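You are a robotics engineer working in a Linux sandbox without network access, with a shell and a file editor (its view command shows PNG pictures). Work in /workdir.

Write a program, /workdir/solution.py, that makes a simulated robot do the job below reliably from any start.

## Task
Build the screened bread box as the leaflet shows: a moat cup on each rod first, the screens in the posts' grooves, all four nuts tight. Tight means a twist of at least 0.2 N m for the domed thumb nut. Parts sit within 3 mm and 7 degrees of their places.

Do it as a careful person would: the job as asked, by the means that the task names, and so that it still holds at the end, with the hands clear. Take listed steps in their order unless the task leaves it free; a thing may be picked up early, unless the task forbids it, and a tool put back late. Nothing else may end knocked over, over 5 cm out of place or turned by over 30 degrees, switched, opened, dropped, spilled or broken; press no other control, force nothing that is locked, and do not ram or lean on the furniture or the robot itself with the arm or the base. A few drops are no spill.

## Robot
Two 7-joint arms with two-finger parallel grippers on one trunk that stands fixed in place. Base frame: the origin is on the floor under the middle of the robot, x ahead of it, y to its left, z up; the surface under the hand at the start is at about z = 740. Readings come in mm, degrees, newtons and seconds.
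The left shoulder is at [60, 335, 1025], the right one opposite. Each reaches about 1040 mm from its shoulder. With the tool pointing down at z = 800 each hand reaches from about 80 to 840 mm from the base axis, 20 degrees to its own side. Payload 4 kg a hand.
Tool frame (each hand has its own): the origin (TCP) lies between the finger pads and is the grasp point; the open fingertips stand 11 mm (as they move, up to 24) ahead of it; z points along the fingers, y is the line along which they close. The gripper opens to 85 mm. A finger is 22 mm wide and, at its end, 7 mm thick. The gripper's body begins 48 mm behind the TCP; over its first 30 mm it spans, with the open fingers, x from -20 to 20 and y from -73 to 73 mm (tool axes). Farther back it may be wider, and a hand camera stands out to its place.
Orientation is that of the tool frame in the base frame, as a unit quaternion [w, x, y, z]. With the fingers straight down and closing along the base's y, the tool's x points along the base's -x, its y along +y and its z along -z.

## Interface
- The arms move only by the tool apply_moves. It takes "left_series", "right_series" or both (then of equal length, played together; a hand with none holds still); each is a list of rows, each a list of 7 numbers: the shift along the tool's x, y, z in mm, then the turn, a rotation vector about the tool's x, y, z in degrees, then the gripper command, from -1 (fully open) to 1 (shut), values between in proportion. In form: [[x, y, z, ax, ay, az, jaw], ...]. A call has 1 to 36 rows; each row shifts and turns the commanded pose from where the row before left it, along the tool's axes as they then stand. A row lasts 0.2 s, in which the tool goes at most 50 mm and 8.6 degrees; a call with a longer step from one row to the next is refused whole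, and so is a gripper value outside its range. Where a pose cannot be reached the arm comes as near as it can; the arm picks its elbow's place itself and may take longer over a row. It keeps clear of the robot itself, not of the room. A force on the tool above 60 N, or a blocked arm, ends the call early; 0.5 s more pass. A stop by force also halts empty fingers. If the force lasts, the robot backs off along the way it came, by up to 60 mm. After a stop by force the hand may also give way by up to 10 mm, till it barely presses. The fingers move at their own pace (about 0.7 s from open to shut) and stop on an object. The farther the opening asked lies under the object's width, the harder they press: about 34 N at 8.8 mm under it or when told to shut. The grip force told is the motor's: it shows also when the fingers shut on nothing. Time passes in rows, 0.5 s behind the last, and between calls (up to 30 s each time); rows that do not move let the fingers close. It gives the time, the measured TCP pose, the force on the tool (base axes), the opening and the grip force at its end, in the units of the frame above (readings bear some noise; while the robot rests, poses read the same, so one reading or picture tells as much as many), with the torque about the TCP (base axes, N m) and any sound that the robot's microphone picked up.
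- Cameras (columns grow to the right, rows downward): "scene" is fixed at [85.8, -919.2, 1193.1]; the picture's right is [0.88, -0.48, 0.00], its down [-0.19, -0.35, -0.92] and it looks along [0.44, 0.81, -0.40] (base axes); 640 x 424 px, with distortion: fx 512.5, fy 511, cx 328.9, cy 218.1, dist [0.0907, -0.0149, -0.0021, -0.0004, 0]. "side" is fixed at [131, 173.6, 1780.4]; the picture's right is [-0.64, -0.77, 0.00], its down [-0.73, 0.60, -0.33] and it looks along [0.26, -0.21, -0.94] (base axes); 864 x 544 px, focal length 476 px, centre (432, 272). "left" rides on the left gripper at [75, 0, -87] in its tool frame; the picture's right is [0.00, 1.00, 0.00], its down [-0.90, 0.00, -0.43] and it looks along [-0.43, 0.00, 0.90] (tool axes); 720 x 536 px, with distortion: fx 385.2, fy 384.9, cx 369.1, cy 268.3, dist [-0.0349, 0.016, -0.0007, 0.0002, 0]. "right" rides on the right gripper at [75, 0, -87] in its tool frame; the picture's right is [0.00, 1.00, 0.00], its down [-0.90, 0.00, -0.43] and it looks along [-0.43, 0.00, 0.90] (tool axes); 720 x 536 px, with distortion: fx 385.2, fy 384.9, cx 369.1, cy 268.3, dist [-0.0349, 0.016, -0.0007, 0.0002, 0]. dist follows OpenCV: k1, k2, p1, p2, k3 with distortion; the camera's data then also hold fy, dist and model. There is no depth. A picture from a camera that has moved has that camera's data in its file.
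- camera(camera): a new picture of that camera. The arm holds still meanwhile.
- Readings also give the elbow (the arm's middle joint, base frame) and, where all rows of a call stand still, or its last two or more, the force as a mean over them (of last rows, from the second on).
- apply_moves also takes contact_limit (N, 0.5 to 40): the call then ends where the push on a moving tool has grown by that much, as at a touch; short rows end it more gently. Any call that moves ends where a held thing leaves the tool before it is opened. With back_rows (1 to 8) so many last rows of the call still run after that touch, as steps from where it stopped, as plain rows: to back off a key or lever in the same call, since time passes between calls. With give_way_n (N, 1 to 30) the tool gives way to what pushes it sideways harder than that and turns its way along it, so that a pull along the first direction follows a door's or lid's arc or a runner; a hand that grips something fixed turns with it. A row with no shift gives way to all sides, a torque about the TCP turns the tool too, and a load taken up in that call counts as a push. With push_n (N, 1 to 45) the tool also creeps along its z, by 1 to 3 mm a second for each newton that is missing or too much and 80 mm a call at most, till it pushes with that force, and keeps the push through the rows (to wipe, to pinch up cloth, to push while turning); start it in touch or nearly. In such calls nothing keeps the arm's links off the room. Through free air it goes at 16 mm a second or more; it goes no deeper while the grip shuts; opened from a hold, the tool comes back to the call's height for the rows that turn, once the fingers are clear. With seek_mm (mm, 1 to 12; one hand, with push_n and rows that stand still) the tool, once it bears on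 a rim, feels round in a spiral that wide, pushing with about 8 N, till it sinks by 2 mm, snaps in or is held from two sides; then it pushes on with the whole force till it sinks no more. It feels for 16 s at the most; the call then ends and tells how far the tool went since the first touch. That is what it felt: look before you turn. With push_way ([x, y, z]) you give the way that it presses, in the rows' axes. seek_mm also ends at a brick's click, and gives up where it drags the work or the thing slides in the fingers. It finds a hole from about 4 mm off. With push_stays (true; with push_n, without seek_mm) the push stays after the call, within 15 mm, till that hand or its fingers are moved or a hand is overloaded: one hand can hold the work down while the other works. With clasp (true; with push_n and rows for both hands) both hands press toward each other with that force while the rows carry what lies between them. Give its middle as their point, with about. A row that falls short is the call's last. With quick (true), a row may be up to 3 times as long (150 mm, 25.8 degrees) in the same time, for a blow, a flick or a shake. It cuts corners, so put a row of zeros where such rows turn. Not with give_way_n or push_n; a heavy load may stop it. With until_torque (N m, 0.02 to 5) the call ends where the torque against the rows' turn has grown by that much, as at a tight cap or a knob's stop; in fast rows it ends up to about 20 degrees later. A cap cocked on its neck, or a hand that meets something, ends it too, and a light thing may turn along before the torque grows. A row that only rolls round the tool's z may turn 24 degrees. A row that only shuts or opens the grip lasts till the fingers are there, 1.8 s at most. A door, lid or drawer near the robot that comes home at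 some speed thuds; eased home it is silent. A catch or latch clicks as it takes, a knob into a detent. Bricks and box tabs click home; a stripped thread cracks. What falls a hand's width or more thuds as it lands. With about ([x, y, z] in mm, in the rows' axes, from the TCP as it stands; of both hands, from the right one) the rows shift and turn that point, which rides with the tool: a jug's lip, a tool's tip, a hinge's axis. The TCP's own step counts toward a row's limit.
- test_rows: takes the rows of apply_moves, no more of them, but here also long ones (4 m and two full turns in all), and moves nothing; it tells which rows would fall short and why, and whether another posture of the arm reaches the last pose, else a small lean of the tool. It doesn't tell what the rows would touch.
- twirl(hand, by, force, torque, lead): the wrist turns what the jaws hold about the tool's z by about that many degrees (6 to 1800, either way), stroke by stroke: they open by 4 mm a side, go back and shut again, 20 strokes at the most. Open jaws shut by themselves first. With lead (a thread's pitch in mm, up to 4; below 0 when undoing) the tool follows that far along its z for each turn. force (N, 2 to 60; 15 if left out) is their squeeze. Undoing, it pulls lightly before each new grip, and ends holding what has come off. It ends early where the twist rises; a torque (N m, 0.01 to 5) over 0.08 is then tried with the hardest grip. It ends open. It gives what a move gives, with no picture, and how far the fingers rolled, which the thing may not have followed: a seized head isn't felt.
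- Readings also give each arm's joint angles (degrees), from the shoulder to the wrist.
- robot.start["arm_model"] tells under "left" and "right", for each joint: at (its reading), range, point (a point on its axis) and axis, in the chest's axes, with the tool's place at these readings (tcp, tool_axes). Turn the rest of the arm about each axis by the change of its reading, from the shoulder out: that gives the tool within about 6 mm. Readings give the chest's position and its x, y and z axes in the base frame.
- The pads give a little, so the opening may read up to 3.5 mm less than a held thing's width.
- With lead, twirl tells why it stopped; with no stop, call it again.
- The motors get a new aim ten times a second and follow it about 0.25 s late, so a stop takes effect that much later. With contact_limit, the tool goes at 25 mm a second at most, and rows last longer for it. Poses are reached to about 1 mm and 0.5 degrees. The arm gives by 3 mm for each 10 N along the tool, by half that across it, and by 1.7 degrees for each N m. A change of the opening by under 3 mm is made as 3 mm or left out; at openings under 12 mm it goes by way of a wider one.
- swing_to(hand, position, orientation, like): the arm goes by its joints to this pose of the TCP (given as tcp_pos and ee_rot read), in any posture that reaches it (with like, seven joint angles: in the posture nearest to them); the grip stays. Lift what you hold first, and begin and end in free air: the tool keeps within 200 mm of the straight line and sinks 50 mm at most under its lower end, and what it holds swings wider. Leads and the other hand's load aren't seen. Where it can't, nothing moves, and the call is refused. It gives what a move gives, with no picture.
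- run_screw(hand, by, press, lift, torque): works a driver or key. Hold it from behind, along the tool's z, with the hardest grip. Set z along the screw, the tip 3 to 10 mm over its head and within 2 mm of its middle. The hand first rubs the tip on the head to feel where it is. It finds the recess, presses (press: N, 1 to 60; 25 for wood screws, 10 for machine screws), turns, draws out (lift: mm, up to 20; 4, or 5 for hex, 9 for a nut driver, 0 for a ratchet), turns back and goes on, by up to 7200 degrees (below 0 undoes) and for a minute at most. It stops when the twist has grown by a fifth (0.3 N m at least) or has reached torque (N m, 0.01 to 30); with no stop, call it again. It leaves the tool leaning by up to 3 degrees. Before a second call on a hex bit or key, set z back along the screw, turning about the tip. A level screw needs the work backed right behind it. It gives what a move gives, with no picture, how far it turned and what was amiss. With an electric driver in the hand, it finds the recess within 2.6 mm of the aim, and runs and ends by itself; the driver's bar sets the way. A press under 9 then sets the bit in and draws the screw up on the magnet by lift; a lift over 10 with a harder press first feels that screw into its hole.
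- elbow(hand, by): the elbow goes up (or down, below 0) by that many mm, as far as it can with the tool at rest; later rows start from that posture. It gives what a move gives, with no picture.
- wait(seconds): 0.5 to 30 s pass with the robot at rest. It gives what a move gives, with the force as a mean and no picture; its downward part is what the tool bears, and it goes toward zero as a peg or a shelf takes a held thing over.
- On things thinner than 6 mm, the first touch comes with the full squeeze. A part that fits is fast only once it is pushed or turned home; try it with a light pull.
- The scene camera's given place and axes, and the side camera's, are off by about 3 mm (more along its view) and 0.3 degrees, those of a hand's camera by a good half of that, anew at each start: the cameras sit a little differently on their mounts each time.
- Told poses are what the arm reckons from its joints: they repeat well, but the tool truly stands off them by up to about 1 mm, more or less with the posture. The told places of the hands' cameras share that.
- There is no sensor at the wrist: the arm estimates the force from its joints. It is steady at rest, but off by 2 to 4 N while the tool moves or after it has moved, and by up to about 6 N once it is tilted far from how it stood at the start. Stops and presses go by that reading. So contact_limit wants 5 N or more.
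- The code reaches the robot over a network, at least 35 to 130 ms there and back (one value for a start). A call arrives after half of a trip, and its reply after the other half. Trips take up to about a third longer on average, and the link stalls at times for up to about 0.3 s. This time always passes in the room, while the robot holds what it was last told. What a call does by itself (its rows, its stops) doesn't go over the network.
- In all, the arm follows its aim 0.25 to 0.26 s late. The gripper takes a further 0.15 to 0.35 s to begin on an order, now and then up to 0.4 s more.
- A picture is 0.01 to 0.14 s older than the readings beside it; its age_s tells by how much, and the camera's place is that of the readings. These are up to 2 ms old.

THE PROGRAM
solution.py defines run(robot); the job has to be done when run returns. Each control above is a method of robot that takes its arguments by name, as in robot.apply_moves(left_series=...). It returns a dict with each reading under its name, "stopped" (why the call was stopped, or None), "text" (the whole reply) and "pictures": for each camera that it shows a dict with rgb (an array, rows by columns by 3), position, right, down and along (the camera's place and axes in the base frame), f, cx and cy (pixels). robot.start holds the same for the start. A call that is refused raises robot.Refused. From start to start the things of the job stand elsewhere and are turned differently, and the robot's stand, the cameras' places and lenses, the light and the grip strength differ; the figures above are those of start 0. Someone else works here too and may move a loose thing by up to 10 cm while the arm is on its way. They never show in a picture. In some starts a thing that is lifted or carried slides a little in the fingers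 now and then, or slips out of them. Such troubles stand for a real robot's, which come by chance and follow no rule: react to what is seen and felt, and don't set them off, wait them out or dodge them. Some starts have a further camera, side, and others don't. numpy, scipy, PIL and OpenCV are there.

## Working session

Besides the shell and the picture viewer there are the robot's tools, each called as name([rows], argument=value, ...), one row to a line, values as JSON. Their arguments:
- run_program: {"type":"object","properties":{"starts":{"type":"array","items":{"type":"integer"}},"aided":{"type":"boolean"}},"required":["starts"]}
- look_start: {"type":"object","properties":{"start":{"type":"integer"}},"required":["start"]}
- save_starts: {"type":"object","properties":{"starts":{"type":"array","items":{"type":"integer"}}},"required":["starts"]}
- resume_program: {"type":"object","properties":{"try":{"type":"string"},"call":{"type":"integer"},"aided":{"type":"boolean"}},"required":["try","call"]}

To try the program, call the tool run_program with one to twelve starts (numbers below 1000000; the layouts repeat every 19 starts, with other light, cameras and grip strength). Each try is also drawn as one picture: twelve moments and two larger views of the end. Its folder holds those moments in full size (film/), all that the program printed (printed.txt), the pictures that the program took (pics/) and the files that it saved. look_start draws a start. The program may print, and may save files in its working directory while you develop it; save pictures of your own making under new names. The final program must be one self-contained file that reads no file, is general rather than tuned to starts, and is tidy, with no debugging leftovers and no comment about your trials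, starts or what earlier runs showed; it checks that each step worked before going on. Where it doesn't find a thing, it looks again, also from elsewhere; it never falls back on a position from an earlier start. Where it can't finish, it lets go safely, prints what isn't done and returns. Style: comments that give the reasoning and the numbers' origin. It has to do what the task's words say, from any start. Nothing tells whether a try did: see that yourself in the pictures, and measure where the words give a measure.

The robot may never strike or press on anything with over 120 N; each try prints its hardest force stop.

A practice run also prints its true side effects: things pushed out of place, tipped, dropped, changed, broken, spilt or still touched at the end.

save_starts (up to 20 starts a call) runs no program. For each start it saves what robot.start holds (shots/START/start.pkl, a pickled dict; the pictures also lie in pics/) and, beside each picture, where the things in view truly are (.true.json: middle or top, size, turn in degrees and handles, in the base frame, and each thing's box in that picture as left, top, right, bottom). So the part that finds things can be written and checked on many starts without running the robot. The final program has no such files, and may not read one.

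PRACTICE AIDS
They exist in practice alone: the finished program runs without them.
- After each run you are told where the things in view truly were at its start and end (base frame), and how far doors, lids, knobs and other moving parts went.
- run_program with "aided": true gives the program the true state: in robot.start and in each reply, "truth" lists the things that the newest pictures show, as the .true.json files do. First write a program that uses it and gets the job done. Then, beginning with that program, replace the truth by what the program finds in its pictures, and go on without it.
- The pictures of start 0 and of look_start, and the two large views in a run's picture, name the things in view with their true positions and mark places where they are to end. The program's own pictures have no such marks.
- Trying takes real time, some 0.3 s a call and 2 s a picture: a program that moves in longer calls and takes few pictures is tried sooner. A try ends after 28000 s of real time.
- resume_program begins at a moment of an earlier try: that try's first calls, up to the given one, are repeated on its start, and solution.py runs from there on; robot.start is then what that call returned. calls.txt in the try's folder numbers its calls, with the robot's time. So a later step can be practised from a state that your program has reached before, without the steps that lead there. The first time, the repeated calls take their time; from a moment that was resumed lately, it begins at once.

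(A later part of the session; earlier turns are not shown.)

```bash
cd /workdir; cat src/a_geo.py src/b_shapes.py
```

```text
"""Builds the screened bread box: cups, floor, posts, screens, roof, nuts.

Lengths are in mm and angles in degrees, in the base frame unless a comment says otherwise.
Every part goes the same way: find it, plan grip and path, look again from close by, take it,
line it up with its seat as both hand cameras see it, feel it down, let go, and look at the result.
"""
import collections
import functools
import itertools

import cv2
import numpy as np
from scipy.linalg import block_diag
from scipy.spatial.transform import Rotation

X, Y, Z = np.eye(3)


class Trouble(Exception):
    """A step did not work out; the text says what was seen or felt."""


# ------------------------------------------------------------------ poses (4 x 4 matrices)

def shift(x=0.0, y=0.0, z=0.0):
    pose = np.eye(4)
    pose[:3, 3] = x, y, z
    return pose


def turn(axis, degrees=1.0):
    """The rotation by the rotation vector axis * degrees."""
    pose = np.eye(4)
    pose[:3, :3] = Rotation.from_rotvec(np.radians(np.multiply(axis, degrees))).as_matrix()
    return pose


def frame(origin, x, z):
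    """The pose at origin whose z axis is z and whose x axis is as near to x as can be."""
    z = unit(z)
    y = unit(np.cross(z, x))
    pose = shift(*origin)
    pose[:3, :3] = np.column_stack([np.cross(y, z), y, z])
    return pose


def unit(v):
    return v / np.maximum(np.linalg.norm(v, axis=-1, keepdims=True), 1e-9)


def inv(pose):
    return np.linalg.inv(pose)


def moved(pose, points):
    return points @ pose[:3, :3].T + pose[:3, 3]


def upright(position, yaw):
    return shift(*position) @ turn(Z, yaw)


def downward(yaw, lean=0.0):
    """The tool pointing down, then leaning so that it points toward the bearing yaw.
    With a lean above 0 the hand camera is on the low side."""
    return turn(Z, yaw) @ turn(Y, 180 - lean)


def yaw_of(pose):
    return np.degrees(np.arctan2(pose[1, 0], pose[0, 0]))


def tilt_of(pose):
    return np.degrees(np.arccos(np.clip(pose[2, 2], -1, 1)))


def wrap(angle, period=360):
    return (angle + period / 2) % period - period / 2


def at_height(pose, z):
    return shift(z=z - pose[2, 3]) @ pose


def difference(pose, other):
    """The shift and the rotation vector (base axes) that lead from other to pose."""
    spin = Rotation.from_matrix(pose[:3, :3] @ other[:3, :3].T).as_rotvec(degrees=True)
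    return np.r_[pose[:3, 3] - other[:3, 3], spin]


def nudged(pose, change):
    """The reverse of difference: pose, shifted and turned about its own origin."""
    result = turn(change[3:]) @ pose
    result[:3, 3] = pose[:3, 3] + change[:3]
    return result


def nearest(poses, pose):
    """The index of the nearest of some poses; a degree counts as a mm."""
    return int(np.argmin([np.linalg.norm(difference(each, pose)) for each in poses]))


def steps(start, end, mm, degrees):
    """Poses on the straight way from start to end, at most mm and degrees apart."""
    change = difference(end, start)
    count = int(max(np.linalg.norm(change[:3]) / mm, np.linalg.norm(change[3:]) / degrees)) + 1
    return [nudged(start, change * k / count) for k in range(1, count + 1)]


# ------------------------------------------------------------------ boxes
# A box is a 5 x 3 array: its middle, its three axes and its half sizes.

def box(x, y, z):
    """The box that spans the given ranges; a single number stands for plus and minus it."""
    ranges = np.array([(-r, r) if np.isscalar(r) else r for r in (x, y, z)], float)
    return np.vstack([ranges.mean(1), np.eye(3), abs(ranges[:, 1] - ranges[:, 0]) / 2])


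def beam(a, b, half_width, half_depth):
    """The box along the line from a to b."""
    a, b = np.asarray(a, float), np.asarray(b, float)
    along = unit(b - a)
    across = unit(np.cross(along, np.cross(X + 1e-3 * Y, along)))
    size = np.broadcast_arrays(half_width, half_depth, np.linalg.norm(b - a, axis=-1) / 2)
    return np.stack([(a + b) / 2, across, np.cross(along, across), along, np.stack(size, -1)], -2)


def placed(poses, boxes):
    """The boxes carried to a pose, or to each of many."""
    poses, boxes = np.asarray(poses)[..., None, :, :], np.asarray(boxes)
    result = boxes @ np.swapaxes(poses[..., :3, :3], -1, -2)
    result[..., 0, :] += poses[..., :3, 3]
    result[..., 4, :] = boxes[:, 4]
    return result


def clearance(moving, fixed, cap=40.0):
    """For each set of boxes in moving, the least gap to a fixed box (separating axis test)."""
    flat = moving.reshape(-1, 5, 3)
    local = np.einsum('kij,nkj->nki', fixed[:, 1:4], flat[:, None, 0] - fixed[:, 0])
    apart = np.linalg.norm(np.maximum(abs(local) - fixed[:, 4], 0), axis=2)
    i, k = np.nonzero(apart - np.linalg.norm(flat[:, 4], axis=1)[:, None] < cap)
    a, b = flat[i], fixed[k]
    crossed = np.cross(a[:, 1:4, None], b[:, None, 1:4]).reshape(-1, 9, 3)
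    axes = np.concatenate([a[:, 1:4], b[:, 1:4], unit(crossed)], 1)
    gap = abs(axes @ (a[:, 0] - b[:, 0])[..., None])
    for each in a, b:
        gap -= abs(axes @ each[:, 1:4].transpose(0, 2, 1)) @ each[:, 4, :, None]
    gap[np.linalg.norm(axes, axis=2) < 0.5] = -cap       # parallel edges give no axis
    least = np.full(len(flat), cap)
    np.minimum.at(least, i, gap.max((1, 2), initial=-cap))
    return least.reshape(moving.shape[:-2]).min(-1)


def hidden(eye, points, boxes):
    """Which points have a box between themselves and the eye. The boxes count as a little
    smaller than they are, so that none hides the edges on its own near side."""
    start = np.einsum('kij,kj->ki', boxes[:, 1:4], eye - boxes[:, 0])
    way = np.einsum('kij,nj->nki', boxes[:, 1:4], points - eye) + 1e-9
    half = np.copysign(np.maximum(boxes[:, 4] - 0.15, 0), way)
    enter, leave = ((-half - start) / way).max(2), ((half - start) / way).min(2)
    return ((enter < leave) & (enter < 1) & (leave > 0.1)).any(1)


# ------------------------------------------------------------------ the kit
# Sizes were measured in hand camera pictures. A part's origin is the middle of its underside.

TABLE = 740.0
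ROD_TIP, PLINTH_TOP = 181.0, 16.0                       # over the table
RODS = np.array([(90.0, 70), (90, -70), (-90, -70), (-90, 70)])
PITCH = 1.0                                              # of the rods' thread
TIGHT = 0.2                                              # N m, as the task says
SIDE_BY_SIDE = turn(X, 90)                               # lays a prism's axis along y


def rectangle(x, y):
    return np.array([(x, y), (-x, y), (-x, -y), (x, -y)], float)


def circle(radius, middle=(0, 0)):
    count = 12 if radius < 5 else 32
    angles = np.arange(count) * 2 * np.pi / count
    return middle + radius / np.cos(np.pi / count) * np.column_stack([np.cos(angles), np.sin(angles)])


def prism(outline, low, high, parts='top foot sides', pose=np.eye(4), spacing=2.5):
    """Samples along the edges of an upright prism; a hole has its outline clockwise.
    A sample is a 5 x 3 array: the point, the edge's direction, the normals of the two faces that
    meet there, and flags (an edge of a round side shows only as its contour; the top outline)."""
    corners = np.column_stack([outline, np.zeros(len(outline))])
    ahead = np.roll(corners, -1, 0)
    normals = np.cross(unit(ahead - corners), Z)
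    edges = []
    for a, b, normal, before in zip(corners, ahead, normals, np.roll(normals, 1, 0)):
        if 'top' in parts:
            edges.append((a + high * Z, b + high * Z, Z, normal, (0, 1, 0)))
        if 'foot' in parts:
            edges.append((a + low * Z, b + low * Z, -Z, normal, (0, 0, 0)))
        if 'sides' in parts:
            edges.append((a + low * Z, a + high * Z, before, normal, (before @ normal > 0.5, 0, 0)))
    samples = []
    for a, b, one, other, flags in edges:
        count = max(round(np.linalg.norm(b - a) / spacing), 1)
        samples += [(a + (b - a) * (k + 0.5) / count, unit(b - a), one, other, flags) for k in range(count)]
    return placed(pose, np.array(samples, float))


def star(outer, inner, points):
    """A star outline with notches on the y axis."""
    angles = np.pi / 2 + np.arange(2 * points) * np.pi / points
    return np.tile([inner, outer], points)[:, None] * np.column_stack([np.cos(angles), np.sin(angles)])


def dome(radius, low, high):
    """Samples like those of a prism, for the contour of half an ellipsoid."""
    def at(longitude, latitude):
        ball = moved(turn(Z, longitude) @ turn(Y, -latitude), X)
        return ball * (radius, radius, high - low) + low * Z, unit(ball / (radius, radius, high - low))

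    samples = []
    for a, b in itertools.product(range(0, 360, 12), range(8, 88, 16)):
        for p, q in (6, 0), (0, 8):          # the edges toward the next facet round, and the next one up
            run = at(a + p + q, b + q + p)[0] - at(a + p - q, b + q - p)[0]
            samples.append((at(a + p, b + q)[0], unit(run), at(a, b)[1], at(a + 2 * p, b + 2 * q)[1], (1, 0, 0)))
    return np.array(samples, float)


def disc_boxes(radius, heights):
    """Boxes that together make the octagon inside a cylinder."""
    bar = box(radius * np.cos(np.pi / 8), radius * np.sin(np.pi / 8), heights)[None]
    return [placed(turn(Z, 45 * k), bar)[0] for k in range(4)]


def holes(height):
    return [prism(circle(3.8, rod)[::-1], 0, height, 'top') for rod in RODS]


class Shape:
    """A kind of thing: the edges to measure it by, boxes for what it hides and blocks, and the
    turn about its z axis after which it looks the same (0 for a round thing). It is first
    spotted by a patch of colour: (colour, half length, half width, height) of a top face.
    chance is the share of its edges that a wrong guess may match; right ones match twice that.
    lookalikes are changes of its pose after which its patch looks much the same, and rocking
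    tells by how much it may rest higher, and turned about its x and y axes."""

    def __init__(self, name, period, patch, edges, boxes, chance=0.27, lookalikes=(), rocking=(0.3, 0.1, 0.1)):
        self.name, self.period, self.patch, self.chance = name, period, patch, chance
        self.lookalikes, self.rocking = [np.eye(4), *lookalikes], rocking
        self.edges, self.boxes = np.concatenate(edges), np.array(boxes)
        self.height = (self.boxes[:, 0, 2] + self.boxes[:, 4, 2]).max()
        self.flat = patch[1] > 60        # a board or a screen
        self.round = period < 90         # it fits its seat however it is turned
        self.spins = [turn(Z, angle) for angle in range(0, 360, period or 15)]


def screen_shape(name, half):
    """A screen has a frame 10.6 mm wide, and may lean in its slot of the rack."""
    window = shift(z=51.7) @ SIDE_BY_SIDE
    return Shape(name, 180, ('pine', half, 3, 104),
                 [prism(rectangle(half, 3), 0, 104, spacing=4),
                  prism(rectangle(half - 10.6, 41.6)[::-1], -3, 3, 'top foot', window, 6)],
                 [box(half, 3, (0, 104))], lookalikes=[shift(10.6), shift(-10.6)], rocking=(0.3, 1.5, 0.1))


PLINTH = Shape('plinth', 180, ('wood', 118, 98, PLINTH_TOP),
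               [prism(rectangle(117.5, 97.5), 1.2, 15.3, 'top foot', spacing=6)]
               + [prism(circle(2.8, rod), PLINTH_TOP, 180.5, 'top sides', spacing=5) for rod in RODS],
               [box(117.5, 97.5, (1.2, 15.3))]
               + [box((x - 2, x + 2), (y - 2, y + 2), (PLINTH_TOP, ROD_TIP)) for x, y in RODS])
CUP = Shape('cup', 0, ('teal', 23, 23, 16),
            [prism(circle(22.75), 0, 16.5), prism(circle(20)[::-1], 0, 16.5, 'top'),
             prism(circle(7.85), 4, 32.2, 'top sides'), prism(circle(3.5)[::-1], 0, 32.2, 'top')],
            disc_boxes(22.7, (0, 16.5)) + disc_boxes(7.8, (0, 32)))
FLOOR = Shape('floor board', 180, ('wood', 105, 85, 12),
              [prism(rectangle(105, 85), 0.1, 12.7, 'top foot', spacing=6),
               prism(rectangle(101.5, 81.5)[::-1], 8, 12.7, 'top', spacing=6)] + holes(8),
              [box(105, 85, (0, 8))] + [box(105, (s * 81.5, s * 85), (8, 12.7)) for s in (1, -1)]
              + [box((s * 101.5, s * 105), 85, (8, 12.7)) for s in (1, -1)])
POST = Shape('post', 360, ('wood', 11, 11, 105),     # its grooves face its +x and +y
             [prism(np.array([(-11, -11), (11, -11), (11, -3.7), (6, -3.7), (6, 3.7), (11, 3.7), (11, 11),
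                              (3.7, 11), (3.7, 6), (-3.7, 6), (-3.7, 11), (-11, 11)]), 0, 105),
              prism(circle(3.75)[::-1], 0, 105, 'top')],
             [box((-11, 6), (-11, 6), (0, 105)), box((3.7, 11), (3.7, 11), (0, 105)),
              box(11, (-11, -3.7), (0, 105)), box((-11, -3.7), 11, (0, 105))],
             chance=0.33, lookalikes=[turn(Z, angle) for angle in (90, 180, 270)])
FALLEN_POST = Shape('fallen post', 180, ('wood', 52, 11, 22),     # one of its ends may lie on something
                    [prism(rectangle(52.5, 11), 0, 22, spacing=3)], [box(52.5, 11, (0, 22))], chance=0.33,
                    lookalikes=[shift(z=0.9 * abs(slope)) @ turn(Y, slope) for slope in (10, -10, 20, -20)],
                    rocking=(4, 5, 5))
LONG_SCREEN, SHORT_SCREEN = screen_shape('long screen', 83), screen_shape('short screen', 63)
ROOF = Shape('roof', 360, ('wood', 61, 46, 14),   # the hatch's knob lies toward its -y
             [prism(rectangle(105.3, 85.3), 0, 8, 'top foot', spacing=6),
              prism(rectangle(60.8, 45.8), 8, 14, 'top', spacing=6),
              prism(circle(7.1, (0, -28)), 14, 32, 'top')] + holes(8),
             [box(105, 85, (0, 8)), box(61, (-46, 54), (8, 14)), box(5, (-33, -23), (14, 32))],
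             lookalikes=[turn(Z, 180)])
NUT = Shape('nut', 36, ('brass', 12.5, 12.5, 14),
            [prism(star(13, 11.8, 10), 4.8, 13.8, spacing=2), prism(circle(8.4), 0, 4.8, 'foot sides'),
             dome(11.4, 13.8, 19.5)],
            disc_boxes(12.2, (4.8, 13.8)) + disc_boxes(8.4, (0, 17)), chance=0.17)
```

```bash
cd /workdir; cat src/c_arm.py src/e_steps.py
```

```text
# ------------------------------------------------------------------ the robot

CAMERA = frame((75, 0, -87), Y, np.array([-0.4309, 0, 0.9024]))   # in the tool frame, as told
HOME = np.array([-25.0, 12, 0, 80, 0, 88, 0])   # joints: hand high, drawn in, off to its own side
SHUT, FULL_OPENING = 0.0, 85.0
TOOL_SPREAD = np.diag([0.6] * 3 + [0.08] * 3)     # told: poses are off by up to about 1 mm
MOUNT_SPREAD = np.diag([2.0] * 3 + [0.25] * 3)    # told: a good half of 3 mm and 0.3 degrees
TRUNK, NECK = box((-200, 110), 230, (0, 1000)), box((-150, 50), 50, (1000, 1800))


def fingertip(opening):
    """How far the fingertips stand ahead of the TCP. They swing on 57 mm links: the told
    11 mm when open, 24 mm when nearly shut."""
    return np.sqrt(57 ** 2 - (opening / 2 - 5.4) ** 2) - 32.7


def finger_boxes(opening):
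    tip, half = fingertip(opening), opening / 2
    boxes = []
    for s in 1, -1:
        boxes += [box(11, (s * half, s * (half + 7)), (tip - 37, tip)),
                  box(11, (s * half, s * (half + 12)), (tip - 37, tip - 8))]
    return np.array(boxes)


def linkage_boxes(opening):
    """Knuckles and finger links: told sizes, and outlines measured in pictures of the hand."""
    tip, half, knuckle = fingertip(opening), opening / 2, 63 + opening / 8.5
    boxes = [box(20, knuckle, (-78, -56)), box(20, knuckle - 8, (-56, -48))]
    for s in 1, -1:
        boxes += [box(19, (s * (half + 1), s * (half + 22)), (tip - 56, tip - 37)),
                  beam((0, s * (half + 22), tip - 45), (0, s * (knuckle - 6), -55), 14, 8)]
    return np.array(boxes)


BODY = np.array([box(38, 38, (-170, -78)), box(44, 44, (-350, -170)),               # gripper, wrist
                 box((62, 106), 16, (-115, -76)), box((38, 75), 16, (-128, -98)),   # camera, bracket
                 box((-53, -28), 18, (-120, -78)), box((0, 85), 45, (-170, -133))])  # plug, housing


def hand_boxes(opening):
    return np.concatenate([finger_boxes(opening), linkage_boxes(opening), BODY])


class Chain:
    """The joints of one arm, reckoned for many postures at once."""

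    def __init__(self, model, chest):
        self.at = np.array(model['at'], float)
        self.range = np.array(model['range'], float)
        self.points = moved(chest, np.array(model['point'], float))
        self.axes = unit(np.array(model['axis'], float)) @ chest[:3, :3].T
        x, _, z = np.array(model['tool_axes'], float)
        self.tool = chest @ frame(model['tcp'], x, z)

    def forward(self, joints):
        """The tool's poses, and the points and axes of the joints."""
        angles = np.radians(joints - self.at)[:, :, None, None]
        pose = np.tile(np.eye(4), (len(joints), 1, 1))
        points, axes = np.empty((2, len(joints), 7, 3))
        for k, (point, axis) in enumerate(zip(self.points, self.axes)):
            points[:, k] = pose[:, :3, :3] @ point + pose[:, :3, 3]
            axes[:, k] = pose[:, :3, :3] @ axis
            cross = np.cross(np.eye(3), axis)
            pose[:, :3, :3] = pose[:, :3, :3] @ (np.eye(3) + np.sin(angles[:, k]) * cross
                                                 + (1 - np.cos(angles[:, k])) * (cross @ cross))
            pose[:, :3, 3] = points[:, k] - pose[:, :3, :3] @ point
        return pose @ self.tool, points, axes

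    def toward(self, joints, goal, damping=1e-3):
        """One least-motion step toward the goal, which is how the arm's own controller moves,
        and the miss before it (mm; a radian counts as 300 mm)."""
        pose, points, axes = self.forward(joints)
        spin = Rotation.from_matrix(goal[:3, :3] @ pose[:, :3, :3].transpose(0, 2, 1)).as_rotvec()
        miss = np.concatenate([(goal[:3, 3] - pose[:, :3, 3]) / 300, spin], 1)
        columns = np.concatenate([np.cross(axes, pose[:, None, :3, 3] - points) / 300, axes], 2)
        square = columns.transpose(0, 2, 1) @ columns + damping * np.eye(6)
        step = (columns @ np.linalg.solve(square, miss[..., None]))[..., 0]
        step /= np.maximum(1, 2 * abs(step).max(1, keepdims=True))
        return joints + np.degrees(step), 300 * np.linalg.norm(miss, axis=1)

    def ease(self, joints):
        """Degrees left to the nearest joint limit, or to the upright upper arm, near which
        the shoulder would have to spin."""
        room = np.minimum(joints - self.range[:, 0], self.range[:, 1] - joints).min(-1)
        return np.minimum(room, joints[..., 1] + 3)

    def postures(self, goal):
        """A spread of postures for a pose, with shoulder and wrist bent the same way as at
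        home, so that a swing between any two needs no flip."""
        low, high = (-100, 10, -130, 60, -90, 40, -170), (70, 80, 130, 110, 90, 100, 170)
        joints = np.random.default_rng(0).uniform(low, high, (70, 7))
        for damping in [3e-2] * 10 + [1e-4] * 10:
            joints, miss = self.toward(joints, goal, damping)
        joints = wrap(joints)
        return joints[(miss < 1) & (self.ease(joints) > 3) & (joints[:, 5] > 0) & (abs(joints[:, 0]) < 125)]

    def follow(self, joints, poses):
        """The postures that the arm would pass along the poses, and the least ease on the way."""
        trace, ease = [], self.ease(joints)
        for goal in poses:
            for _ in range(3):
                joints, miss = self.toward(joints, goal)
            ease = np.minimum(ease, np.where(miss < 2, self.ease(joints), -miss))
            trace.append(joints)
        return np.array(trace), ease

    def links(self, joints):
        """Forearm and upper arm (its outer two thirds) as boxes 90 mm thick."""
        _, points, _ = self.forward(joints)
        shoulder, elbow, wrist = points[:, 1], points[:, 3], points[:, 5]
        return np.stack([beam(elbow, wrist, 45, 45), beam((2 * shoulder + elbow) / 3, elbow, 45, 45)], 1)


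class Arm:
    """One arm: its readings, its moves and its camera."""

    def __init__(self, robot, name, state):
        self.robot, self.name, self.state = robot, name, state
        x, _, z = np.array(state['chest axes'], float)
        self.chain = Chain(state['arm_model'][name], frame(state['chest position'], x, z))
        self.side = 1 if name == 'left' else -1
        self.aim = self.pose             # where the present command holds the tool, on average
        self.opening = self.width        # the commanded opening
        self.grasped = 0.0               # the thickness of what was last grasped
        self.link = self.last_seen = Link(self.pose, TOOL_SPREAD)   # the true pose, as pictures tell it
        self.mount = Link(CAMERA, MOUNT_SPREAD)
        self.other = None
        # The room that the parked arm takes, with 30 mm to spare.
        self.parked = np.concatenate([placed(self.chain.forward(HOME[None])[0][0], hand_boxes(FULL_OPENING)),
                                      self.chain.links(HOME[None])[0]])
        self.parked[:, 4] += 30

    @property
    def pose(self):
        w, x, y, z = self.state[self.name + '_ee_rot']
        pose = shift(*self.state[self.name + '_tcp_pos'])
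        pose[:3, :3] = Rotation.from_quat([x, y, z, w]).as_matrix()
        return pose

    @property
    def joints(self):
        return np.array(self.state[self.name + '_joint angles'], float)

    @property
    def width(self):
        return min(self.state[self.name + '_width'], FULL_OPENING)

    def boxes(self):
        return np.concatenate([placed(self.link.pose, hand_boxes(self.width)),
                               self.chain.links(self.joints[None])[0]])

    @property
    def holds(self):
        """Whether what was last grasped is between the shut fingers; the pads give a little."""
        return self.opening == SHUT and -3.5 < self.width - self.grasped < 2.5

    def call(self, control, **arguments):
        before, reply = self.pose, getattr(self.robot, control)(**arguments)
        self.state.update(reply)
        self.link = Link(self.link.pose @ inv(before) @ self.pose, TOOL_SPREAD)
        return reply['stopped']

    def look(self):
        picture = self.robot.camera(camera=self.name)['pictures'][self.name]
        # The camera's place is told more finely than the tool's.
        told, last = frame(picture['position'], picture['right'], picture['along']) @ inv(CAMERA), self.last_seen
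        self.link = self.last_seen = Link(told, TOOL_SPREAD)
        if np.linalg.norm(difference(told, last.expected)) < 40:     # near by, it is off by the same
            self.link.pose = last.pose @ inv(last.expected) @ told
        return Shot(picture, self)

    def aim_for(self, pose):
        """What to command so that the tool truly comes to a pose near by."""
        return self.pose @ inv(self.link.pose) @ pose

    def move(self, *goals, opening=None, mm=40, degrees=8, **limits):
        """Goes straight from goal to goal. Returns why it stopped early, or None."""
        if opening is not None:
            self.opening = opening
        poses = [self.aim]
        for goal in goals:
            poses += steps(poses[-1], goal, mm, degrees)
        rows = [[*map(float, difference(inv(a) @ b, np.eye(4))), 1 - 2 * float(self.opening) / FULL_OPENING]
                for a, b in zip(poses, poses[1:])]
        for first in range(0, len(rows), 36):
            stopped = self.call('apply_moves', **{self.name + '_series': rows[first:first + 36]}, **limits)
            if stopped:
                self.aim = self.pose
                if 'line' in stopped:    # the commanded pose stays on the rows' line
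                    fine = [p for a, b in zip(poses, poses[1:]) for p in steps(a, b, 0.2, 0.2)]
                    self.aim = fine[nearest(fine, self.aim)]
                return stopped
        arrived = np.linalg.norm(difference(self.pose, poses[-1])) < 6
        self.aim = poses[-1] if arrived else self.pose
        return None

    def go(self, *goals, **options):
        """A move through free air, which has to arrive."""
        stopped = self.move(*goals, **options)
        miss = difference(self.pose, goals[-1])
        if stopped or np.linalg.norm(miss[:3]) > 6 or np.linalg.norm(miss[3:]) > 3:
            raise Trouble(f'the {self.name} hand did not arrive: {stopped or miss.round(1)}')
        # Each move ends about 0.4 mm off at random; a miss well beyond that is there to stay.
        self.aim = nudged(goals[-1], miss * np.where(abs(miss) > 1.3, 1, 0.3))

    def follow(self, route, force):
        """Goes slowly along a route close to things. A touch of that force is trouble."""
        for pose, opening in route:
            self.go(pose, opening=opening, mm=8, degrees=2, contact_limit=force)

    def grip(self, opening):
        self.move(self.aim, opening=opening)

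    def grasp(self, part, thickness):
        self.grip(SHUT)
        self.grasped = thickness
        if not self.holds:
            raise Trouble(f'the fingers shut to {self.width} mm on the {part.shape.name}')

    def feel(self):
        """Feels round on a rim for the hole, and pushes down into it."""
        self.call('apply_moves', **{self.name + '_series': [[0, 0, 0, 0, 0, 0, 1]] * 3},
                  push_n=8, seek_mm=3, push_way=(-self.pose[2, :3]).tolist())
        self.aim = self.pose

    def swing(self, joints):
        """Goes by the joints to a posture; in two halves where the whole swing is refused."""
        goal = self.chain.forward(joints[None])[0][0]
        x, y, z, w = map(float, Rotation.from_matrix(goal[:3, :3]).as_quat())
        try:
            stopped = self.call('swing_to', hand=self.name, position=goal[:3, 3].tolist(),
                                orientation=[w, x, y, z], like=joints.tolist())
        except self.robot.Refused as refusal:
            if abs(joints - self.joints).max() < 25:
                raise Trouble(f'the {self.name} arm cannot swing: {refusal}')
            self.swing((self.joints + joints) / 2)
            return self.swing(joints)
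        self.aim = self.pose if stopped else goal
        if stopped:
            raise Trouble(f'the {self.name} arm was stopped in a swing: {stopped}')


# ------------------------------------------------------------------ the leaflet's steps

OVER_RODS = TABLE + ROD_TIP + 32     # parts are carried this high, so that they may slide in the fingers
HIGH = TABLE + ROD_TIP + 55          # from this TCP height on, the fingers pass well over the rods


class Grip:
    """A way to hold a part. take and leave are lists of (tool pose in the part's frame, opening):
    take leads from the pose for the close look to the shut fingers, and leave frees them from
    the part on its seat. The part is carried in the pose hold, and it is width thick there."""

    def __init__(self, hold, width, take, leave, cost=0.0):
        self.hold, self.width, self.take, self.leave, self.cost = hold, width, take, leave, cost
        self.opening = take[0][1]


def pinch(hold, width, opening, rise, cost=0.0, up_later=Z):
    """A grip from above: straight down onto the part, and straight up off it."""
    return Grip(hold, width, [(shift(z=rise) @ hold, opening), (hold, opening), (hold, SHUT)],
                [(hold, opening), (shift(*rise * up_later) @ hold, opening)], cost)


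def at_edge(edge, side, skew, height, tilt, gap, depth):
    """A tool pose for a board's edge, with one finger over it and one under it. The lower pad
    passes the edge at height, slopes down by tilt and reaches depth beyond the edge, at an angle
    of skew. edge is a frame on the lower edge whose x points into the board."""
    pad = edge @ shift(z=height) @ turn(Y, tilt) @ turn(Z, skew)
    return pad @ frame((depth - abs(skew) / 8 - fingertip(gap), 0, gap / 2), side * Y, X)


def board_grips(shape, thickness, leave):
    """A board lies on a riser only 22 mm high, and the hand is 146 mm across its fingers. So the
    hand comes in sloping by 30 degrees, and levels out as it raises the edge and shuts.
    The rows are height, tilt, opening and depth. Grips off the middle are for more reach."""
    take = [(60, 30, 36, -25), (-2, 30, 36, -15), (-2, 30, 36, 20), (12, 25, thickness + 19, 26),
            (24, 19, thickness + 13, 26), (35, 12, thickness + 7, 26), (35, 12, SHUT, 26), (70, 0, SHUT, 26)]
    grips = []
    for bearing, side, (aside, skew) in itertools.product(range(0, shape.period, 90), (1, -1),
                                                          ((0, 0), (33, 0), (-33, 0), (30, -15), (-30, 15))):
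        at = functools.partial(at_edge, turn(Z, bearing) @ shift(-(85 if bearing % 180 else 105), aside), side, skew)
        routes = [[(at(height, tilt * (1 + abs(skew) / 200), max(opening, thickness), depth), opening)
                   for height, tilt, opening, depth in rows] for rows in (take, leave)]
        grips.append(Grip(at(0, 0, thickness, 22), thickness, *routes, abs(aside) / 4))
    return grips


class Step:
    """Parts of one shape: the height they wait at, their seats on the plinth, the height over
    the table where they meet the rods or grooves, how far short of the seat they are let go,
    and from how steeply above the free hand may watch that."""

    def __init__(self, shape, foot, seats, grips, entry=ROD_TIP, short=0.0, elevations=(25, 40, 55)):
        self.shape, self.foot, self.seats, self.grips = shape, TABLE + foot, seats, grips
        self.entry, self.short, self.elevations = entry - seats[0][2, 3], short, elevations


def on_rods(height, yaws=(0, 0, 0, 0)):
    return [upright((*rod, height), yaw) for rod, yaw in zip(RODS, yaws)]


# The stack over the table: plinth 16, cup 32, floor 8, post 105, roof 8.
CUP_SEAT, FLOOR_SEAT, POST_SEAT, ROOF_SEAT, NUT_SEAT = np.cumsum([PLINTH_TOP, 32, 8, 105, 8])

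# A rod comes up through the cup by 133 mm, so the hand leans out of its way and takes the hub
# with the corner of its fingertips.
CUPS = Step(CUP, 0, on_rods(CUP_SEAT), [pinch(shift(z=19) @ downward(0, 39) @ shift(-11, 0, -24), 16, 30, 45)])
# Level, the hand would reach the table before the floor board its seat: it slopes and opens, and
# the board sinks down the rods on the lower finger.
FLOOR_GRIPS = board_grips(FLOOR, 12.7, [(34, 0, 20, 22), (22, 11, 20, 22), (13, 17, 26, 22), (5, 23, 31, 22),
                                        (-4, 29, 36, 22), (-4, 29, 36, -20), (60, 29, 36, -50)])
FLOORS = Step(FLOOR, 22, [shift(z=FLOOR_SEAT)], FLOOR_GRIPS, short=38, elevations=(45, 55))
# A post is taken so deep that the tip of its rod ends 11 mm short of the gripper's body.
POSTS = Step(POST, 0, on_rods(POST_SEAT, (180, 90, 0, -90)),
             [pinch(shift(z=88) @ downward(yaw, lean), 22, 36, 64, abs(lean) / 10)
              for yaw in (0, 90, 180, 270) for lean in (0, 15, 30, -15)])
# With two screens in it, a post is free only at its corners. The fingers then close across one
# diagonal, and reach only 5 mm inward of it, which keeps them 4 mm clear of the screens.
CORNER_GRIPS = [pinch(turn(Z, 45) @ shift(5 - max(lean, 0) / 5.5, 0, 104) @ downward(0, lean) @ shift(11, 0, -12)
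                      @ turn(Z, roll), 31, 42, 50, abs(lean) / 8)
                for roll in (0, 180) for lean in (0, 15, -15, 30, -30, -45)]
# A hand that leans steeply takes a screen higher and beyond its middle, so as to clear the next
# screen in the rack and then the nearer rod.
SCREEN_GRIPS = [pinch(shift(beyond, 0, height) @ downward(0, lean), 6, 20, 50, abs(lean) / 6)
                for lean, beyond, height in ((0, 0, 104), (20, 0, 104), (-20, 0, 104), (-45, -15, 112.5))]
LONG_SCREENS = Step(LONG_SCREEN, 6, [shift(0, y, POST_SEAT) for y in (70, -70)], SCREEN_GRIPS, ROOF_SEAT)
SHORT_SCREENS = Step(SHORT_SCREEN, 6, [upright((x, 0, POST_SEAT), 90) for x in (90, -90)], SCREEN_GRIPS, ROOF_SEAT)
# The lower finger is in the way for the roof's last 12 mm; it slides down the rods by itself.
ROOF_GRIPS = board_grips(ROOF, 8, [(9, 0, 16, 22), (9, 0, 16, -25), (70, 0, 16, -35)])
ROOFS = Step(ROOF, 22, [shift(z=ROOF_SEAT)], ROOF_GRIPS, short=12, elevations=(45, 55))
# Shut fingertips press on the roof beside its hatch, within the four rods.
PRESSING = [pinch(shift(x, y, 8) @ downward(yaw, lean) @ shift(z=-fingertip(SHUT)), SHUT, SHUT, 60, abs(lean) / 8)
            for x, y, yaws in ((82, 0, (90, 270)), (-82, 0, (90, 270)), (0, -66, (0, 180)))
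            for yaw in yaws for lean in (0, 20, -20)]
# A nut slides onto its rod till it is 6 mm over the roof. The pads meet it 9 mm from their ends.
NUTS = Step(NUT, 0, on_rods(NUT_SEAT),
            [pinch(shift(z=11 + abs(lean) / 9) @ downward(0, lean) @ shift(z=-15), 26, 38, 50, abs(lean) / 8)
             for lean in (0, 15, -15, 30, -30)], short=6)
LEAFLET = CUPS, FLOORS, POSTS, LONG_SCREENS, SHORT_SCREENS, ROOFS, NUTS
BOARDS, SCREENS = (FLOORS, ROOFS), (LONG_SCREENS, SHORT_SCREENS)


def lying_grip(along, yaw, lean, up_later):
    """A grip on a fallen post, with the lowest corner of the fingers 3 mm over the table."""
    hold = shift(along, 0, 3 + 11 * abs(np.sin(np.radians(lean)))) @ downward(yaw, lean) @ shift(z=-24)
    return pinch(hold, 22, 32, 55, abs(along + 30) / 10, up_later)


# For setting a part down on a free spot of the table: the grips, and how the part is to rest there.
# A fallen post is stood up by a quarter turn of the hand. Where no hand can take it so, it is
# first laid down in the open.
STOOD_UP = shift(-11, 0, 52.5) @ turn(Y, 90)
SET_ASIDE = {
    CUP: [([pinch(shift(z=19 + abs(lean) / 6) @ downward(0, lean) @ shift(z=-24), 16, 30, 45, abs(lean) / 10)
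            for lean in (0, 20, -20, -35)], np.eye(4))],
    NUT: [(NUTS.grips, np.eye(4))],
    POST: [(POSTS.grips, np.eye(4))],
    FALLEN_POST: [([lying_grip(along, *way, -X) for along in (-36, -12, 12)
                    for way in ((180, -45), (180, -30), (180, -60), (0, 20), (0, 35))], STOOD_UP),
                  ([lying_grip(along, 0, lean, Z) for along in (-42, -20, 0) for lean in (0, 25, -25)], np.eye(4))]}
```

```bash
cd /workdir; cat src/d_sight.py
```

```text
# ------------------------------------------------------------------ measuring in pictures

# Range of hue (degrees), range of saturation and least value, wide enough for the cameras' casts.
COLOURS = {'wood': ((8, 29), (0.22, 1), 0.1), 'pine': ((28, 41), (0.3, 0.62), 0.5),
           'brass': ((30, 70), (0.4, 1), 0.1), 'teal': ((172, 210), (0.2, 1), 0.05),
           'card': ((10, 72), (0, 0.25), 0.3), 'table': ((50, 145), (0.07, 0.3), 0.3)}
TABLE_TINT = np.array([0.89, 1, 0.86])     # red, green and blue of the table top, mean of many cameras


def coloured(rgb, colour):
    hue, saturation, value = cv2.split(cv2.cvtColor(rgb, cv2.COLOR_RGB2HSV))
    (low, high), (pale, deep), dark = COLOURS[colour]
    return (hue > low) & (hue < high) & (saturation >= pale) & (saturation <= deep) & (value > dark)


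def spread_of(shifts, turns, pivot=np.eye(4)):
    """By how much a pose may be off: the standard deviations of shifts along the axes of a pivot
    frame and of turns about them. Each column is one such motion, in the pose's own frame."""
    axes, lever = pivot[:3, :3], np.cross(np.eye(3), pivot[:3, 3])
    motions = np.block([[axes, np.radians(lever @ axes)], [np.zeros((3, 3)), axes]])
    return motions * np.r_[np.broadcast_to(shifts, 3), np.broadcast_to(turns, 3)]


def sliding(shape, mm, degrees):
    """The spread of a thing on its support. A cup's turn cannot be seen."""
    rise, roll, slope = shape.rocking
    return spread_of((mm, mm, rise), (roll, slope, degrees if shape.period else 0.01))


class Link:
    """A pose relative to the link before it in a chain, with where it is expected and its spread."""

    def __init__(self, pose, spread):
        self.pose, self.expected, self.spread = pose, pose, spread


def chained(links):
    """The pose of each link of a chain in the base frame."""
    return list(itertools.accumulate((link.pose for link in links), np.matmul))


class Thing:
    """A thing that lies on the table, sits on another thing, or is held by an arm."""

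    def __init__(self, shape, pose, spread, carrier=None):
        self.shape, self.link, self.carrier = shape, Link(pose, spread), carrier
        self.seat = None                 # its pose on the plinth, once it is known to sit right

    @property
    def turned(self):
        """By how many degrees it is turned on its seat; only a post has the play for that."""
        return yaw_of(inv(self.seat) @ self.link.pose) if self.shape is POST else 0.0

    def reseat(self):
        """Rods and grooves keep a part within about a mm of its seat, so each measurement starts
        afresh from there. Its many edges pull hard, and the narrow spread keeps it from straying."""
        spread = spread_of((0.3, 0.3, 0.1), (0.15, 0.15, 15 / self.shape.patch[1]))
        self.link = Link(self.seat @ turn(Z, self.turned), spread)

    def links(self, shot=None):
        if self.carrier is None:
            return [self.link]
        held_then = shot is not None and self.carrier in shot.tools
        return [shot.tools[self.carrier] if held_then else self.carrier.link, self.link]

    @property
    def pose(self):
        return chained(self.links())[-1]

    def boxes(self, shot=None):
        return placed(chained(self.links(shot))[-1], self.shape.boxes)


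class Shot:
    """A hand camera's picture, with the arms as they stood."""

    def __init__(self, picture, arm):
        self.focal = np.array([picture['f'], picture['fy']])
        self.centre, self.distortion = np.array([picture['cx'], picture['cy']]), picture['dist']
        self.tools = {each: each.link for each in (arm, arm.other)}
        self.links = [arm.link, arm.mount]
        self.arms = np.concatenate([placed(arm.link.pose, hand_boxes(arm.width)[:-len(BODY)]), arm.other.boxes()])
        self.rgb = picture['rgb']
        # The lens blurs light, not pixel values: only with the gamma undone do edges lie true.
        self.light = cv2.GaussianBlur((self.rgb.astype(np.float32) / 255) ** 2.2, (0, 0), 0.6)

    @property
    def pose(self):
        return chained(self.links)[-1]

    def project(self, points):
        """Pixels of points, and whether they lie in the picture."""
        local = moved(inv(self.pose), points)
        xy = np.clip(local[..., :2] / np.maximum(local[..., 2:], 1), -2, 2)
        k1, k2, p1, p2, k3 = self.distortion
        r2 = (xy ** 2).sum(-1, keepdims=True)
        xy = xy * (1 + r2 * (k1 + r2 * (k2 + r2 * k3)) + 2 * xy @ [[p2], [p1]]) + r2 * [p2, p1]
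        pixels = xy * self.focal + self.centre
        inside = (pixels > 3) & (pixels < np.array(self.rgb.shape[1::-1]) - 4)
        return pixels, inside.all(-1) & (local[..., 2] > 20)

    def colour_at(self, colour, points):
        """For a grid of points: whether the picture has the colour there, and whether it shows them."""
        rgb = cv2.GaussianBlur(self.rgb, (3, 3), 0).astype(np.float32) / 255
        table = rgb[coloured(rgb, 'table')][::20]
        if len(table) > 1000:        # the table top serves to take out the camera's colour cast
            rgb *= TABLE_TINT / np.median(table / table[:, 1:2], 0)
        mask = coloured(rgb, colour)
        pixels, inside = self.project(points)
        coarse = points[::6, ::6]
        free = ~hidden(self.pose[:3, 3], coarse.reshape(-1, 3), self.arms).reshape(coarse.shape[:2])
        shown = inside & free.repeat(6, 0).repeat(6, 1)[:len(points), :points.shape[1]]
        return sample(mask.astype(np.float32), pixels) * shown, shown


def sample(image, pixels):
    return cv2.remap(image, pixels.astype(np.float32), None, cv2.INTER_LINEAR, borderMode=cv2.BORDER_REPLICATE)


class Sighting:
    """The edges of one thing that should show in one shot, and for each of their samples the
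    strongest edges that the picture has within reach (pixels) across it."""

    def __init__(self, thing, shot, screening, reach):
        links, camera = thing.links(shot), shot.pose
        pose, eye = chained(links)[-1], camera[:3, 3]
        edges = placed(pose, thing.shape.edges)
        # The edges of a face that is seen at under 3 degrees run together, and would match anyhow.
        facing = (edges[:, 2:4] @ unit(eye - edges[:, 0])[..., None])[..., 0] > 0.05
        keep = np.where(edges[:, 4, 0] > 0, facing[:, 0] != facing[:, 1], facing.any(1))
        keep[keep] = shot.project(edges[keep, 0])[1]
        keep[keep] = ~hidden(eye, edges[keep, 0], screening)
        points, ways = edges[keep, 0], edges[keep, 1]
        self.thing, self.shot, self.index, self.count = thing, shot, np.flatnonzero(keep), len(points)
        if not self.count:
            return
        self.pixels = shot.project(points)[0]
        run = shot.project(points + ways)[0] - self.pixels
        along, self.pixels_per_mm = unit(run), np.linalg.norm(run, axis=1).max()
        self.across = along[:, ::-1] * (1, -1)
        # Samples that crowd within 4 pixels, or lie on an inner crease, count for less.
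        self.share = np.minimum(np.linalg.norm(run, axis=1) * 0.7, 1) * np.where(facing[keep].all(1), 0.5, 1)
        self.offsets, self.strengths = self.peaks(along, reach)

        # How each sample moves across its edge (pixels) with each link of the two chains.
        slope = np.column_stack([((shot.project(points + 0.1 * axis)[0] - self.pixels) * self.across).sum(1)
                                 for axis in (X, Y, Z)]) * 10
        self.slopes = {}
        for sign, chain in (1, links), (-1, shot.links):
            for link, at in zip(chain, chained(chain)):
                block = np.hstack([slope @ at[:3, :3], np.radians(np.cross(points - at[:3, 3], slope)) @ at[:3, :3]])
                self.slopes[link] = self.slopes.get(link, 0) + sign * block

    def peaks(self, along, reach):
        ticks = np.arange(-reach - 1, reach + 1.1, 0.5)
        line = self.pixels[:, None] + ticks[:, None] * self.across[:, None]
        strips = [sample(self.shot.light, line + side * along[:, None]) for side in (-1.5, 0, 1.5)]
        mean = sum(strips) / 3
        rise = np.linalg.norm(mean[:, 2:] - mean[:, :-2], axis=2)
        slant = np.linalg.norm(strips[2] - strips[0], axis=2)[:, 2:-2] / 3
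        left, middle, right = rise[:, :-2], rise[:, 1:-1], rise[:, 2:]
        power = np.where((middle > left) & (middle >= right), np.maximum(middle - 1.5 * slant, 0), 0)
        where = ticks[2:-2] + 0.25 * (left - right) / np.minimum(left - 2 * middle + right, -1e-6)
        power *= 9 * (mean[:, 2:-2].mean(2) + 0.003) ** -0.75       # so that edges in shade count alike
        best = np.argsort(-power, axis=1)[:, :2 + int(reach) // 2]
        power = np.take_along_axis(power, best, 1)
        return np.take_along_axis(where, best, 1), power ** 2 / (power ** 2 + 1)   # grain gives about 0.25

    def pull(self, moves, blur):
        """For samples moved by so many pixels: how well each sits on an edge, and where that is."""
        weights = self.strengths * np.exp(-0.5 * ((self.offsets - moves[..., None]) / blur) ** 2)
        return weights.max(-1), (weights * self.offsets).sum(-1) / (weights.sum(-1) + 1e-9)


def sightings(things, shots, others, reach):
    found = []
    for shot in shots:
        screening = np.concatenate([shot.arms, solid({*things, *others}, shot)])
        found += [Sighting(thing, shot, screening, reach) for thing in things]
    return [each for each in found if each.count > 3]


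def agreement(seen):
    """The share of the edges in view that the pictures bear out."""
    total = sum(each.share.sum() for each in seen)
    return sum(each.share @ each.pull(np.zeros(1), 1.0)[0] for each in seen) / (total + 3)


def evidence(seen, thing=None):
    """How many edge samples, of all or of one thing, are borne out beyond chance. A few don't count."""
    return sum(each.share @ (each.pull(np.zeros(1), 1.0)[0] - each.thing.shape.chance)
               for each in seen if thing in (None, each.thing)) - 3


def top_evidence(seen):
    """The same for the top outline alone, which shows a post's grooves far better than its sides do."""
    return sum(each.share * each.thing.shape.edges[each.index, 4, 1] @ (each.pull(np.zeros(1), 1.0)[0] - 0.4)
               for each in seen)


def step_link(link, change):
    link.pose = link.pose @ nudged(np.eye(4), change)


def search(link, things, shots, others, spread):
    """Moves a link to where the things' edges match best, within about spread."""
    seen = sightings(things, shots, others, 18)
    if not seen:
        return
    slopes = [each.slopes[link] @ spread for each in seen]
    tries = np.random.default_rng(0).normal(size=(300, 6)) * np.linspace(0, 1.3, 300)[:, None]
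    for blur, kept in (2.5, 40), (2.0, 20), (1.5, 20), (1.2, 10), (1.0, 10), (0.8, 1):
        normal, pull, score = np.eye(6), 0, -0.5 * (tries ** 2).sum(1)
        for each, slope in zip(seen, slopes):
            match, target = each.pull(tries @ slope.T, blur)
            weight = each.share * match / (match + 0.1)
            normal = normal + (weight[:, None] * slope.T) @ slope
            pull, score = pull + (weight * target) @ slope, score + match @ each.share
        tries = np.linalg.solve(normal, pull[..., None])[np.argsort(-score)[:kept], :, 0]
    step_link(link, spread @ tries[0])


def relocate(link, things, shots, others, spread, guesses=()):
    """A search from where the link was last seen, from where it is expected, and from any further
    guesses. As long as the match is poor, it starts again from farther off."""
    starts = [link.pose, *guesses] + [link.expected] * int(np.linalg.norm(difference(link.pose, link.expected)) > 2)
    jumps = np.random.default_rng(0).normal(size=(14, 6)) @ spread.T
    farther = [link.pose @ nudged(np.eye(4), jump * min(k / 3, 2.5)) for k, jump in enumerate(jumps, 1)]
    results = []
    for link.pose in starts + farther:
        search(link, things, shots, others, spread)
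        seen = sightings(things, shots, others, 3)
        views = [[each for each in seen if each.shot is shot] for shot in shots]
        score = sum(evidence(view) / np.sqrt(sum(each.share.sum() for each in view) + 9) for view in views)
        results.append((score, agreement(seen), link.pose))
        _, match, link.pose = max(results, key=lambda result: result[0])
        if len(results) >= len(starts) and match > 0.45:
            return


def fit(things, shots, others=(), blurs=(1.5, 1.0, 0.7)):
    """Adjusts things, tools and camera mounts together so that the things' edges fall on the
    pictures' edges, each within its spread. Returns the sightings as they then are."""
    for blur in blurs:
        seen = sightings(things, shots, others, 2 + 2 * blur)
        links = list(dict.fromkeys(link for each in seen for link in each.slopes))
        if not links:
            return seen
        columns = [np.concatenate([6 * links.index(link) + np.arange(6) for link in each.slopes]) for each in seen]
        slopes = [np.hstack(list(each.slopes.values())) for each in seen]
        stiffness = block_diag(*(inv(link.spread @ link.spread.T) for link in links))
        back = np.concatenate([difference(inv(link.pose) @ link.expected, np.eye(4)) for link in links])
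        change = np.zeros(len(back))
        for _ in range(4):
            normal, pull = stiffness.copy(), stiffness @ back
            for each, slope, column in zip(seen, slopes, columns):
                match, target = each.pull(slope @ change[column], blur)
                weight = each.share * match / (match + 0.1)     # a sample is good to about a pixel
                normal[np.ix_(column, column)] += (weight * slope.T) @ slope
                pull[column] += (weight * target) @ slope
            change = np.linalg.solve(normal, pull)
        for link, part in zip(links, change.reshape(-1, 6)):
            step_link(link, part)
    return sightings(things, shots, others, 3)


# ------------------------------------------------------------------ finding things

def colour_map(colour, z, shots, middle, reach, step):
    """A level grid, and the share of the shots that have the colour at each of its points.
    The shots agree only on what truly lies at that height."""
    xs, ys = (np.arange(m - r, m + r, step) for m, r in zip(middle, np.broadcast_to(reach, 2)))
    grid = np.stack(np.meshgrid(xs, ys, [z], indexing='ij'), -1)[:, :, 0]
    votes, views = np.sum([shot.colour_at(colour, grid) for shot in shots], 0, dtype=np.float32)
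    return grid, votes / (views + 0.5)


def spot(shape, foot, shots, middle, reach, count):
    """The likeliest rough poses of an upright thing, by its patch of colour, with their scores."""
    colour, length, width, height = shape.patch
    step, band = (3, 12) if width > 30 else (1.5, 5)
    grid, shares = colour_map(colour, foot + height, shots, middle, np.add(reach, length), step)

    def outside(x, y, yaw):
        c, s = np.cos(np.radians(yaw)), np.sin(np.radians(yaw))
        square = np.maximum(abs(c * x + s * y) - length, abs(c * y - s * x) - width)
        return np.hypot(x, y) - length if shape.round else square

    half = int((1.5 * length + band) / step)
    x, y = np.mgrid[-half:half + 1, -half:half + 1] * step
    best, yaws = np.full((2, *shares.shape), -1, np.float32)
    for yaw in [0] if shape.round else np.arange(0, 90 if length == width else 180, min(100 / length, 10)):
        out = outside(x, y, yaw)
        inner, outer = (out < 0) & (out > -2 * band), (out > 0) & (out < band)
        score = cv2.filter2D(shares, -1, inner / inner.sum() - outer / outer.sum(), borderType=cv2.BORDER_CONSTANT)
        yaws[score > best], best = yaw, np.maximum(best, score)
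    found = []
    while len(found) < count and best.max() > 0.15:
        peak = np.unravel_index(best.argmax(), best.shape)
        found.append((upright(grid[peak] - height * Z, yaws[peak]), best[peak]))
        best[outside(*(grid - grid[peak])[..., :2].transpose(2, 0, 1), yaws[peak]) < 6] = -1
    return found


def settle(thing, mm):
    """Expects a thing to stand level where it was last seen, give or take so many mm."""
    link = thing.link
    level = upright((*link.pose[:2, 3], link.expected[2, 3]), yaw_of(link.pose))
    link.expected = link.pose if thing.shape is FALLEN_POST else level
    link.spread = sliding(thing.shape, mm, 50 * mm / thing.shape.patch[1])


def tell_apart(thing, shots, others):
    """Of the poses in which a thing that stands free looks much the same, keeps the best match."""
    start, ranked = thing.link.pose, []
    score = top_evidence if thing.shape is POST else evidence
    for change in thing.shape.lookalikes:
        thing.link.pose = start @ change
        search(thing.link, [thing], shots, others, sliding(thing.shape, 2, min(66 / thing.shape.patch[1], 10)))
        ranked.append((score(sightings([thing], shots, others, 3)), thing.link.pose))
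    thing.link.pose = max(ranked, key=lambda entry: entry[0])[1]


def find(shape, foot, shots, others, middle, reach, count=1, fixtures=()):
    """Up to count things of a shape that rest at the height foot, clear of others and of fixtures."""
    _, length, width, _ = shape.patch
    rough, ranked = sliding(shape, 2.5, min(100 / length, 8)), []
    rough[0, 0] = max(2.5, length / 12)          # the patch tells least about the long way
    taken = np.concatenate([solid(others), *fixtures])
    for pose, colour in spot(shape, foot, shots, middle, reach, 2 * count + 12) if count else []:
        for change in shape.lookalikes if shape is FALLEN_POST else [np.eye(4)]:
            thing = Thing(shape, pose @ change, rough)
            if clearance(thing.boxes()[None], taken)[0] > -4:
                search(thing.link, [thing], shots, others, rough)
                ranked.append((colour * evidence(sightings([thing], shots, others, 3)), thing))
    found = []
    for score, thing in sorted(ranked, key=lambda entry: -entry[0]):
        if score > 0 and len(found) < count and clearance(thing.boxes()[None], solid(found))[0] > -2:
            settle(thing, 5)
            found.append(thing)
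    return found


def solid(things, shot=None):
    return np.concatenate([np.empty((0, 5, 3))] + [thing.boxes(shot) for thing in things])


def stands(shots, plinth):
    """Boxes for the two card stands behind the work, from where their bases begin. The taller
    one is 265 mm high and its top edge hangs 28 mm behind the front of its base."""
    x, y = plinth.pose[:2, 3]
    grid, shares = colour_map('card', TABLE + 3, shots, (x + 260, y), (170, 400), 5)
    bases = cv2.morphologyEx((shares > 0.45).astype(np.uint8), cv2.MORPH_OPEN, np.ones((3, 9), np.uint8))
    fronts = np.where(bases, grid[..., 0], np.inf).min(0).reshape(8, -1).min(1)
    # The outer strips go on beyond the table, where the room's floor has the colour of card.
    fronts[[0, -1]] = fronts[[1, -2]]
    fronts = np.minimum(fronts, np.median(fronts) + 20)
    return np.reshape([box((front + 15, front + 300), (y - 400 + 100 * k, y - 300 + 100 * k), (TABLE, TABLE + 275))
                       for k, front in enumerate(fronts) if np.isfinite(front)], (-1, 5, 3))


def table_spots(shots, plinth):
    """Places in front of the work that have table top for 45 mm all round, small things apart."""
    x, y = plinth.pose[:2, 3]
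    grid, shares = colour_map('table', TABLE, shots, (x - 150, y), (250, 440), 10)
    table = cv2.morphologyEx(np.pad(shares > 0.6, 9).astype(np.uint8), cv2.MORPH_CLOSE, np.ones((9, 9), np.uint8))
    inner = cv2.erode(table, np.ones((9, 9), np.uint8))[9:-9, 9:-9] > 0
    return grid[inner & (grid[..., 0] < x)]
```

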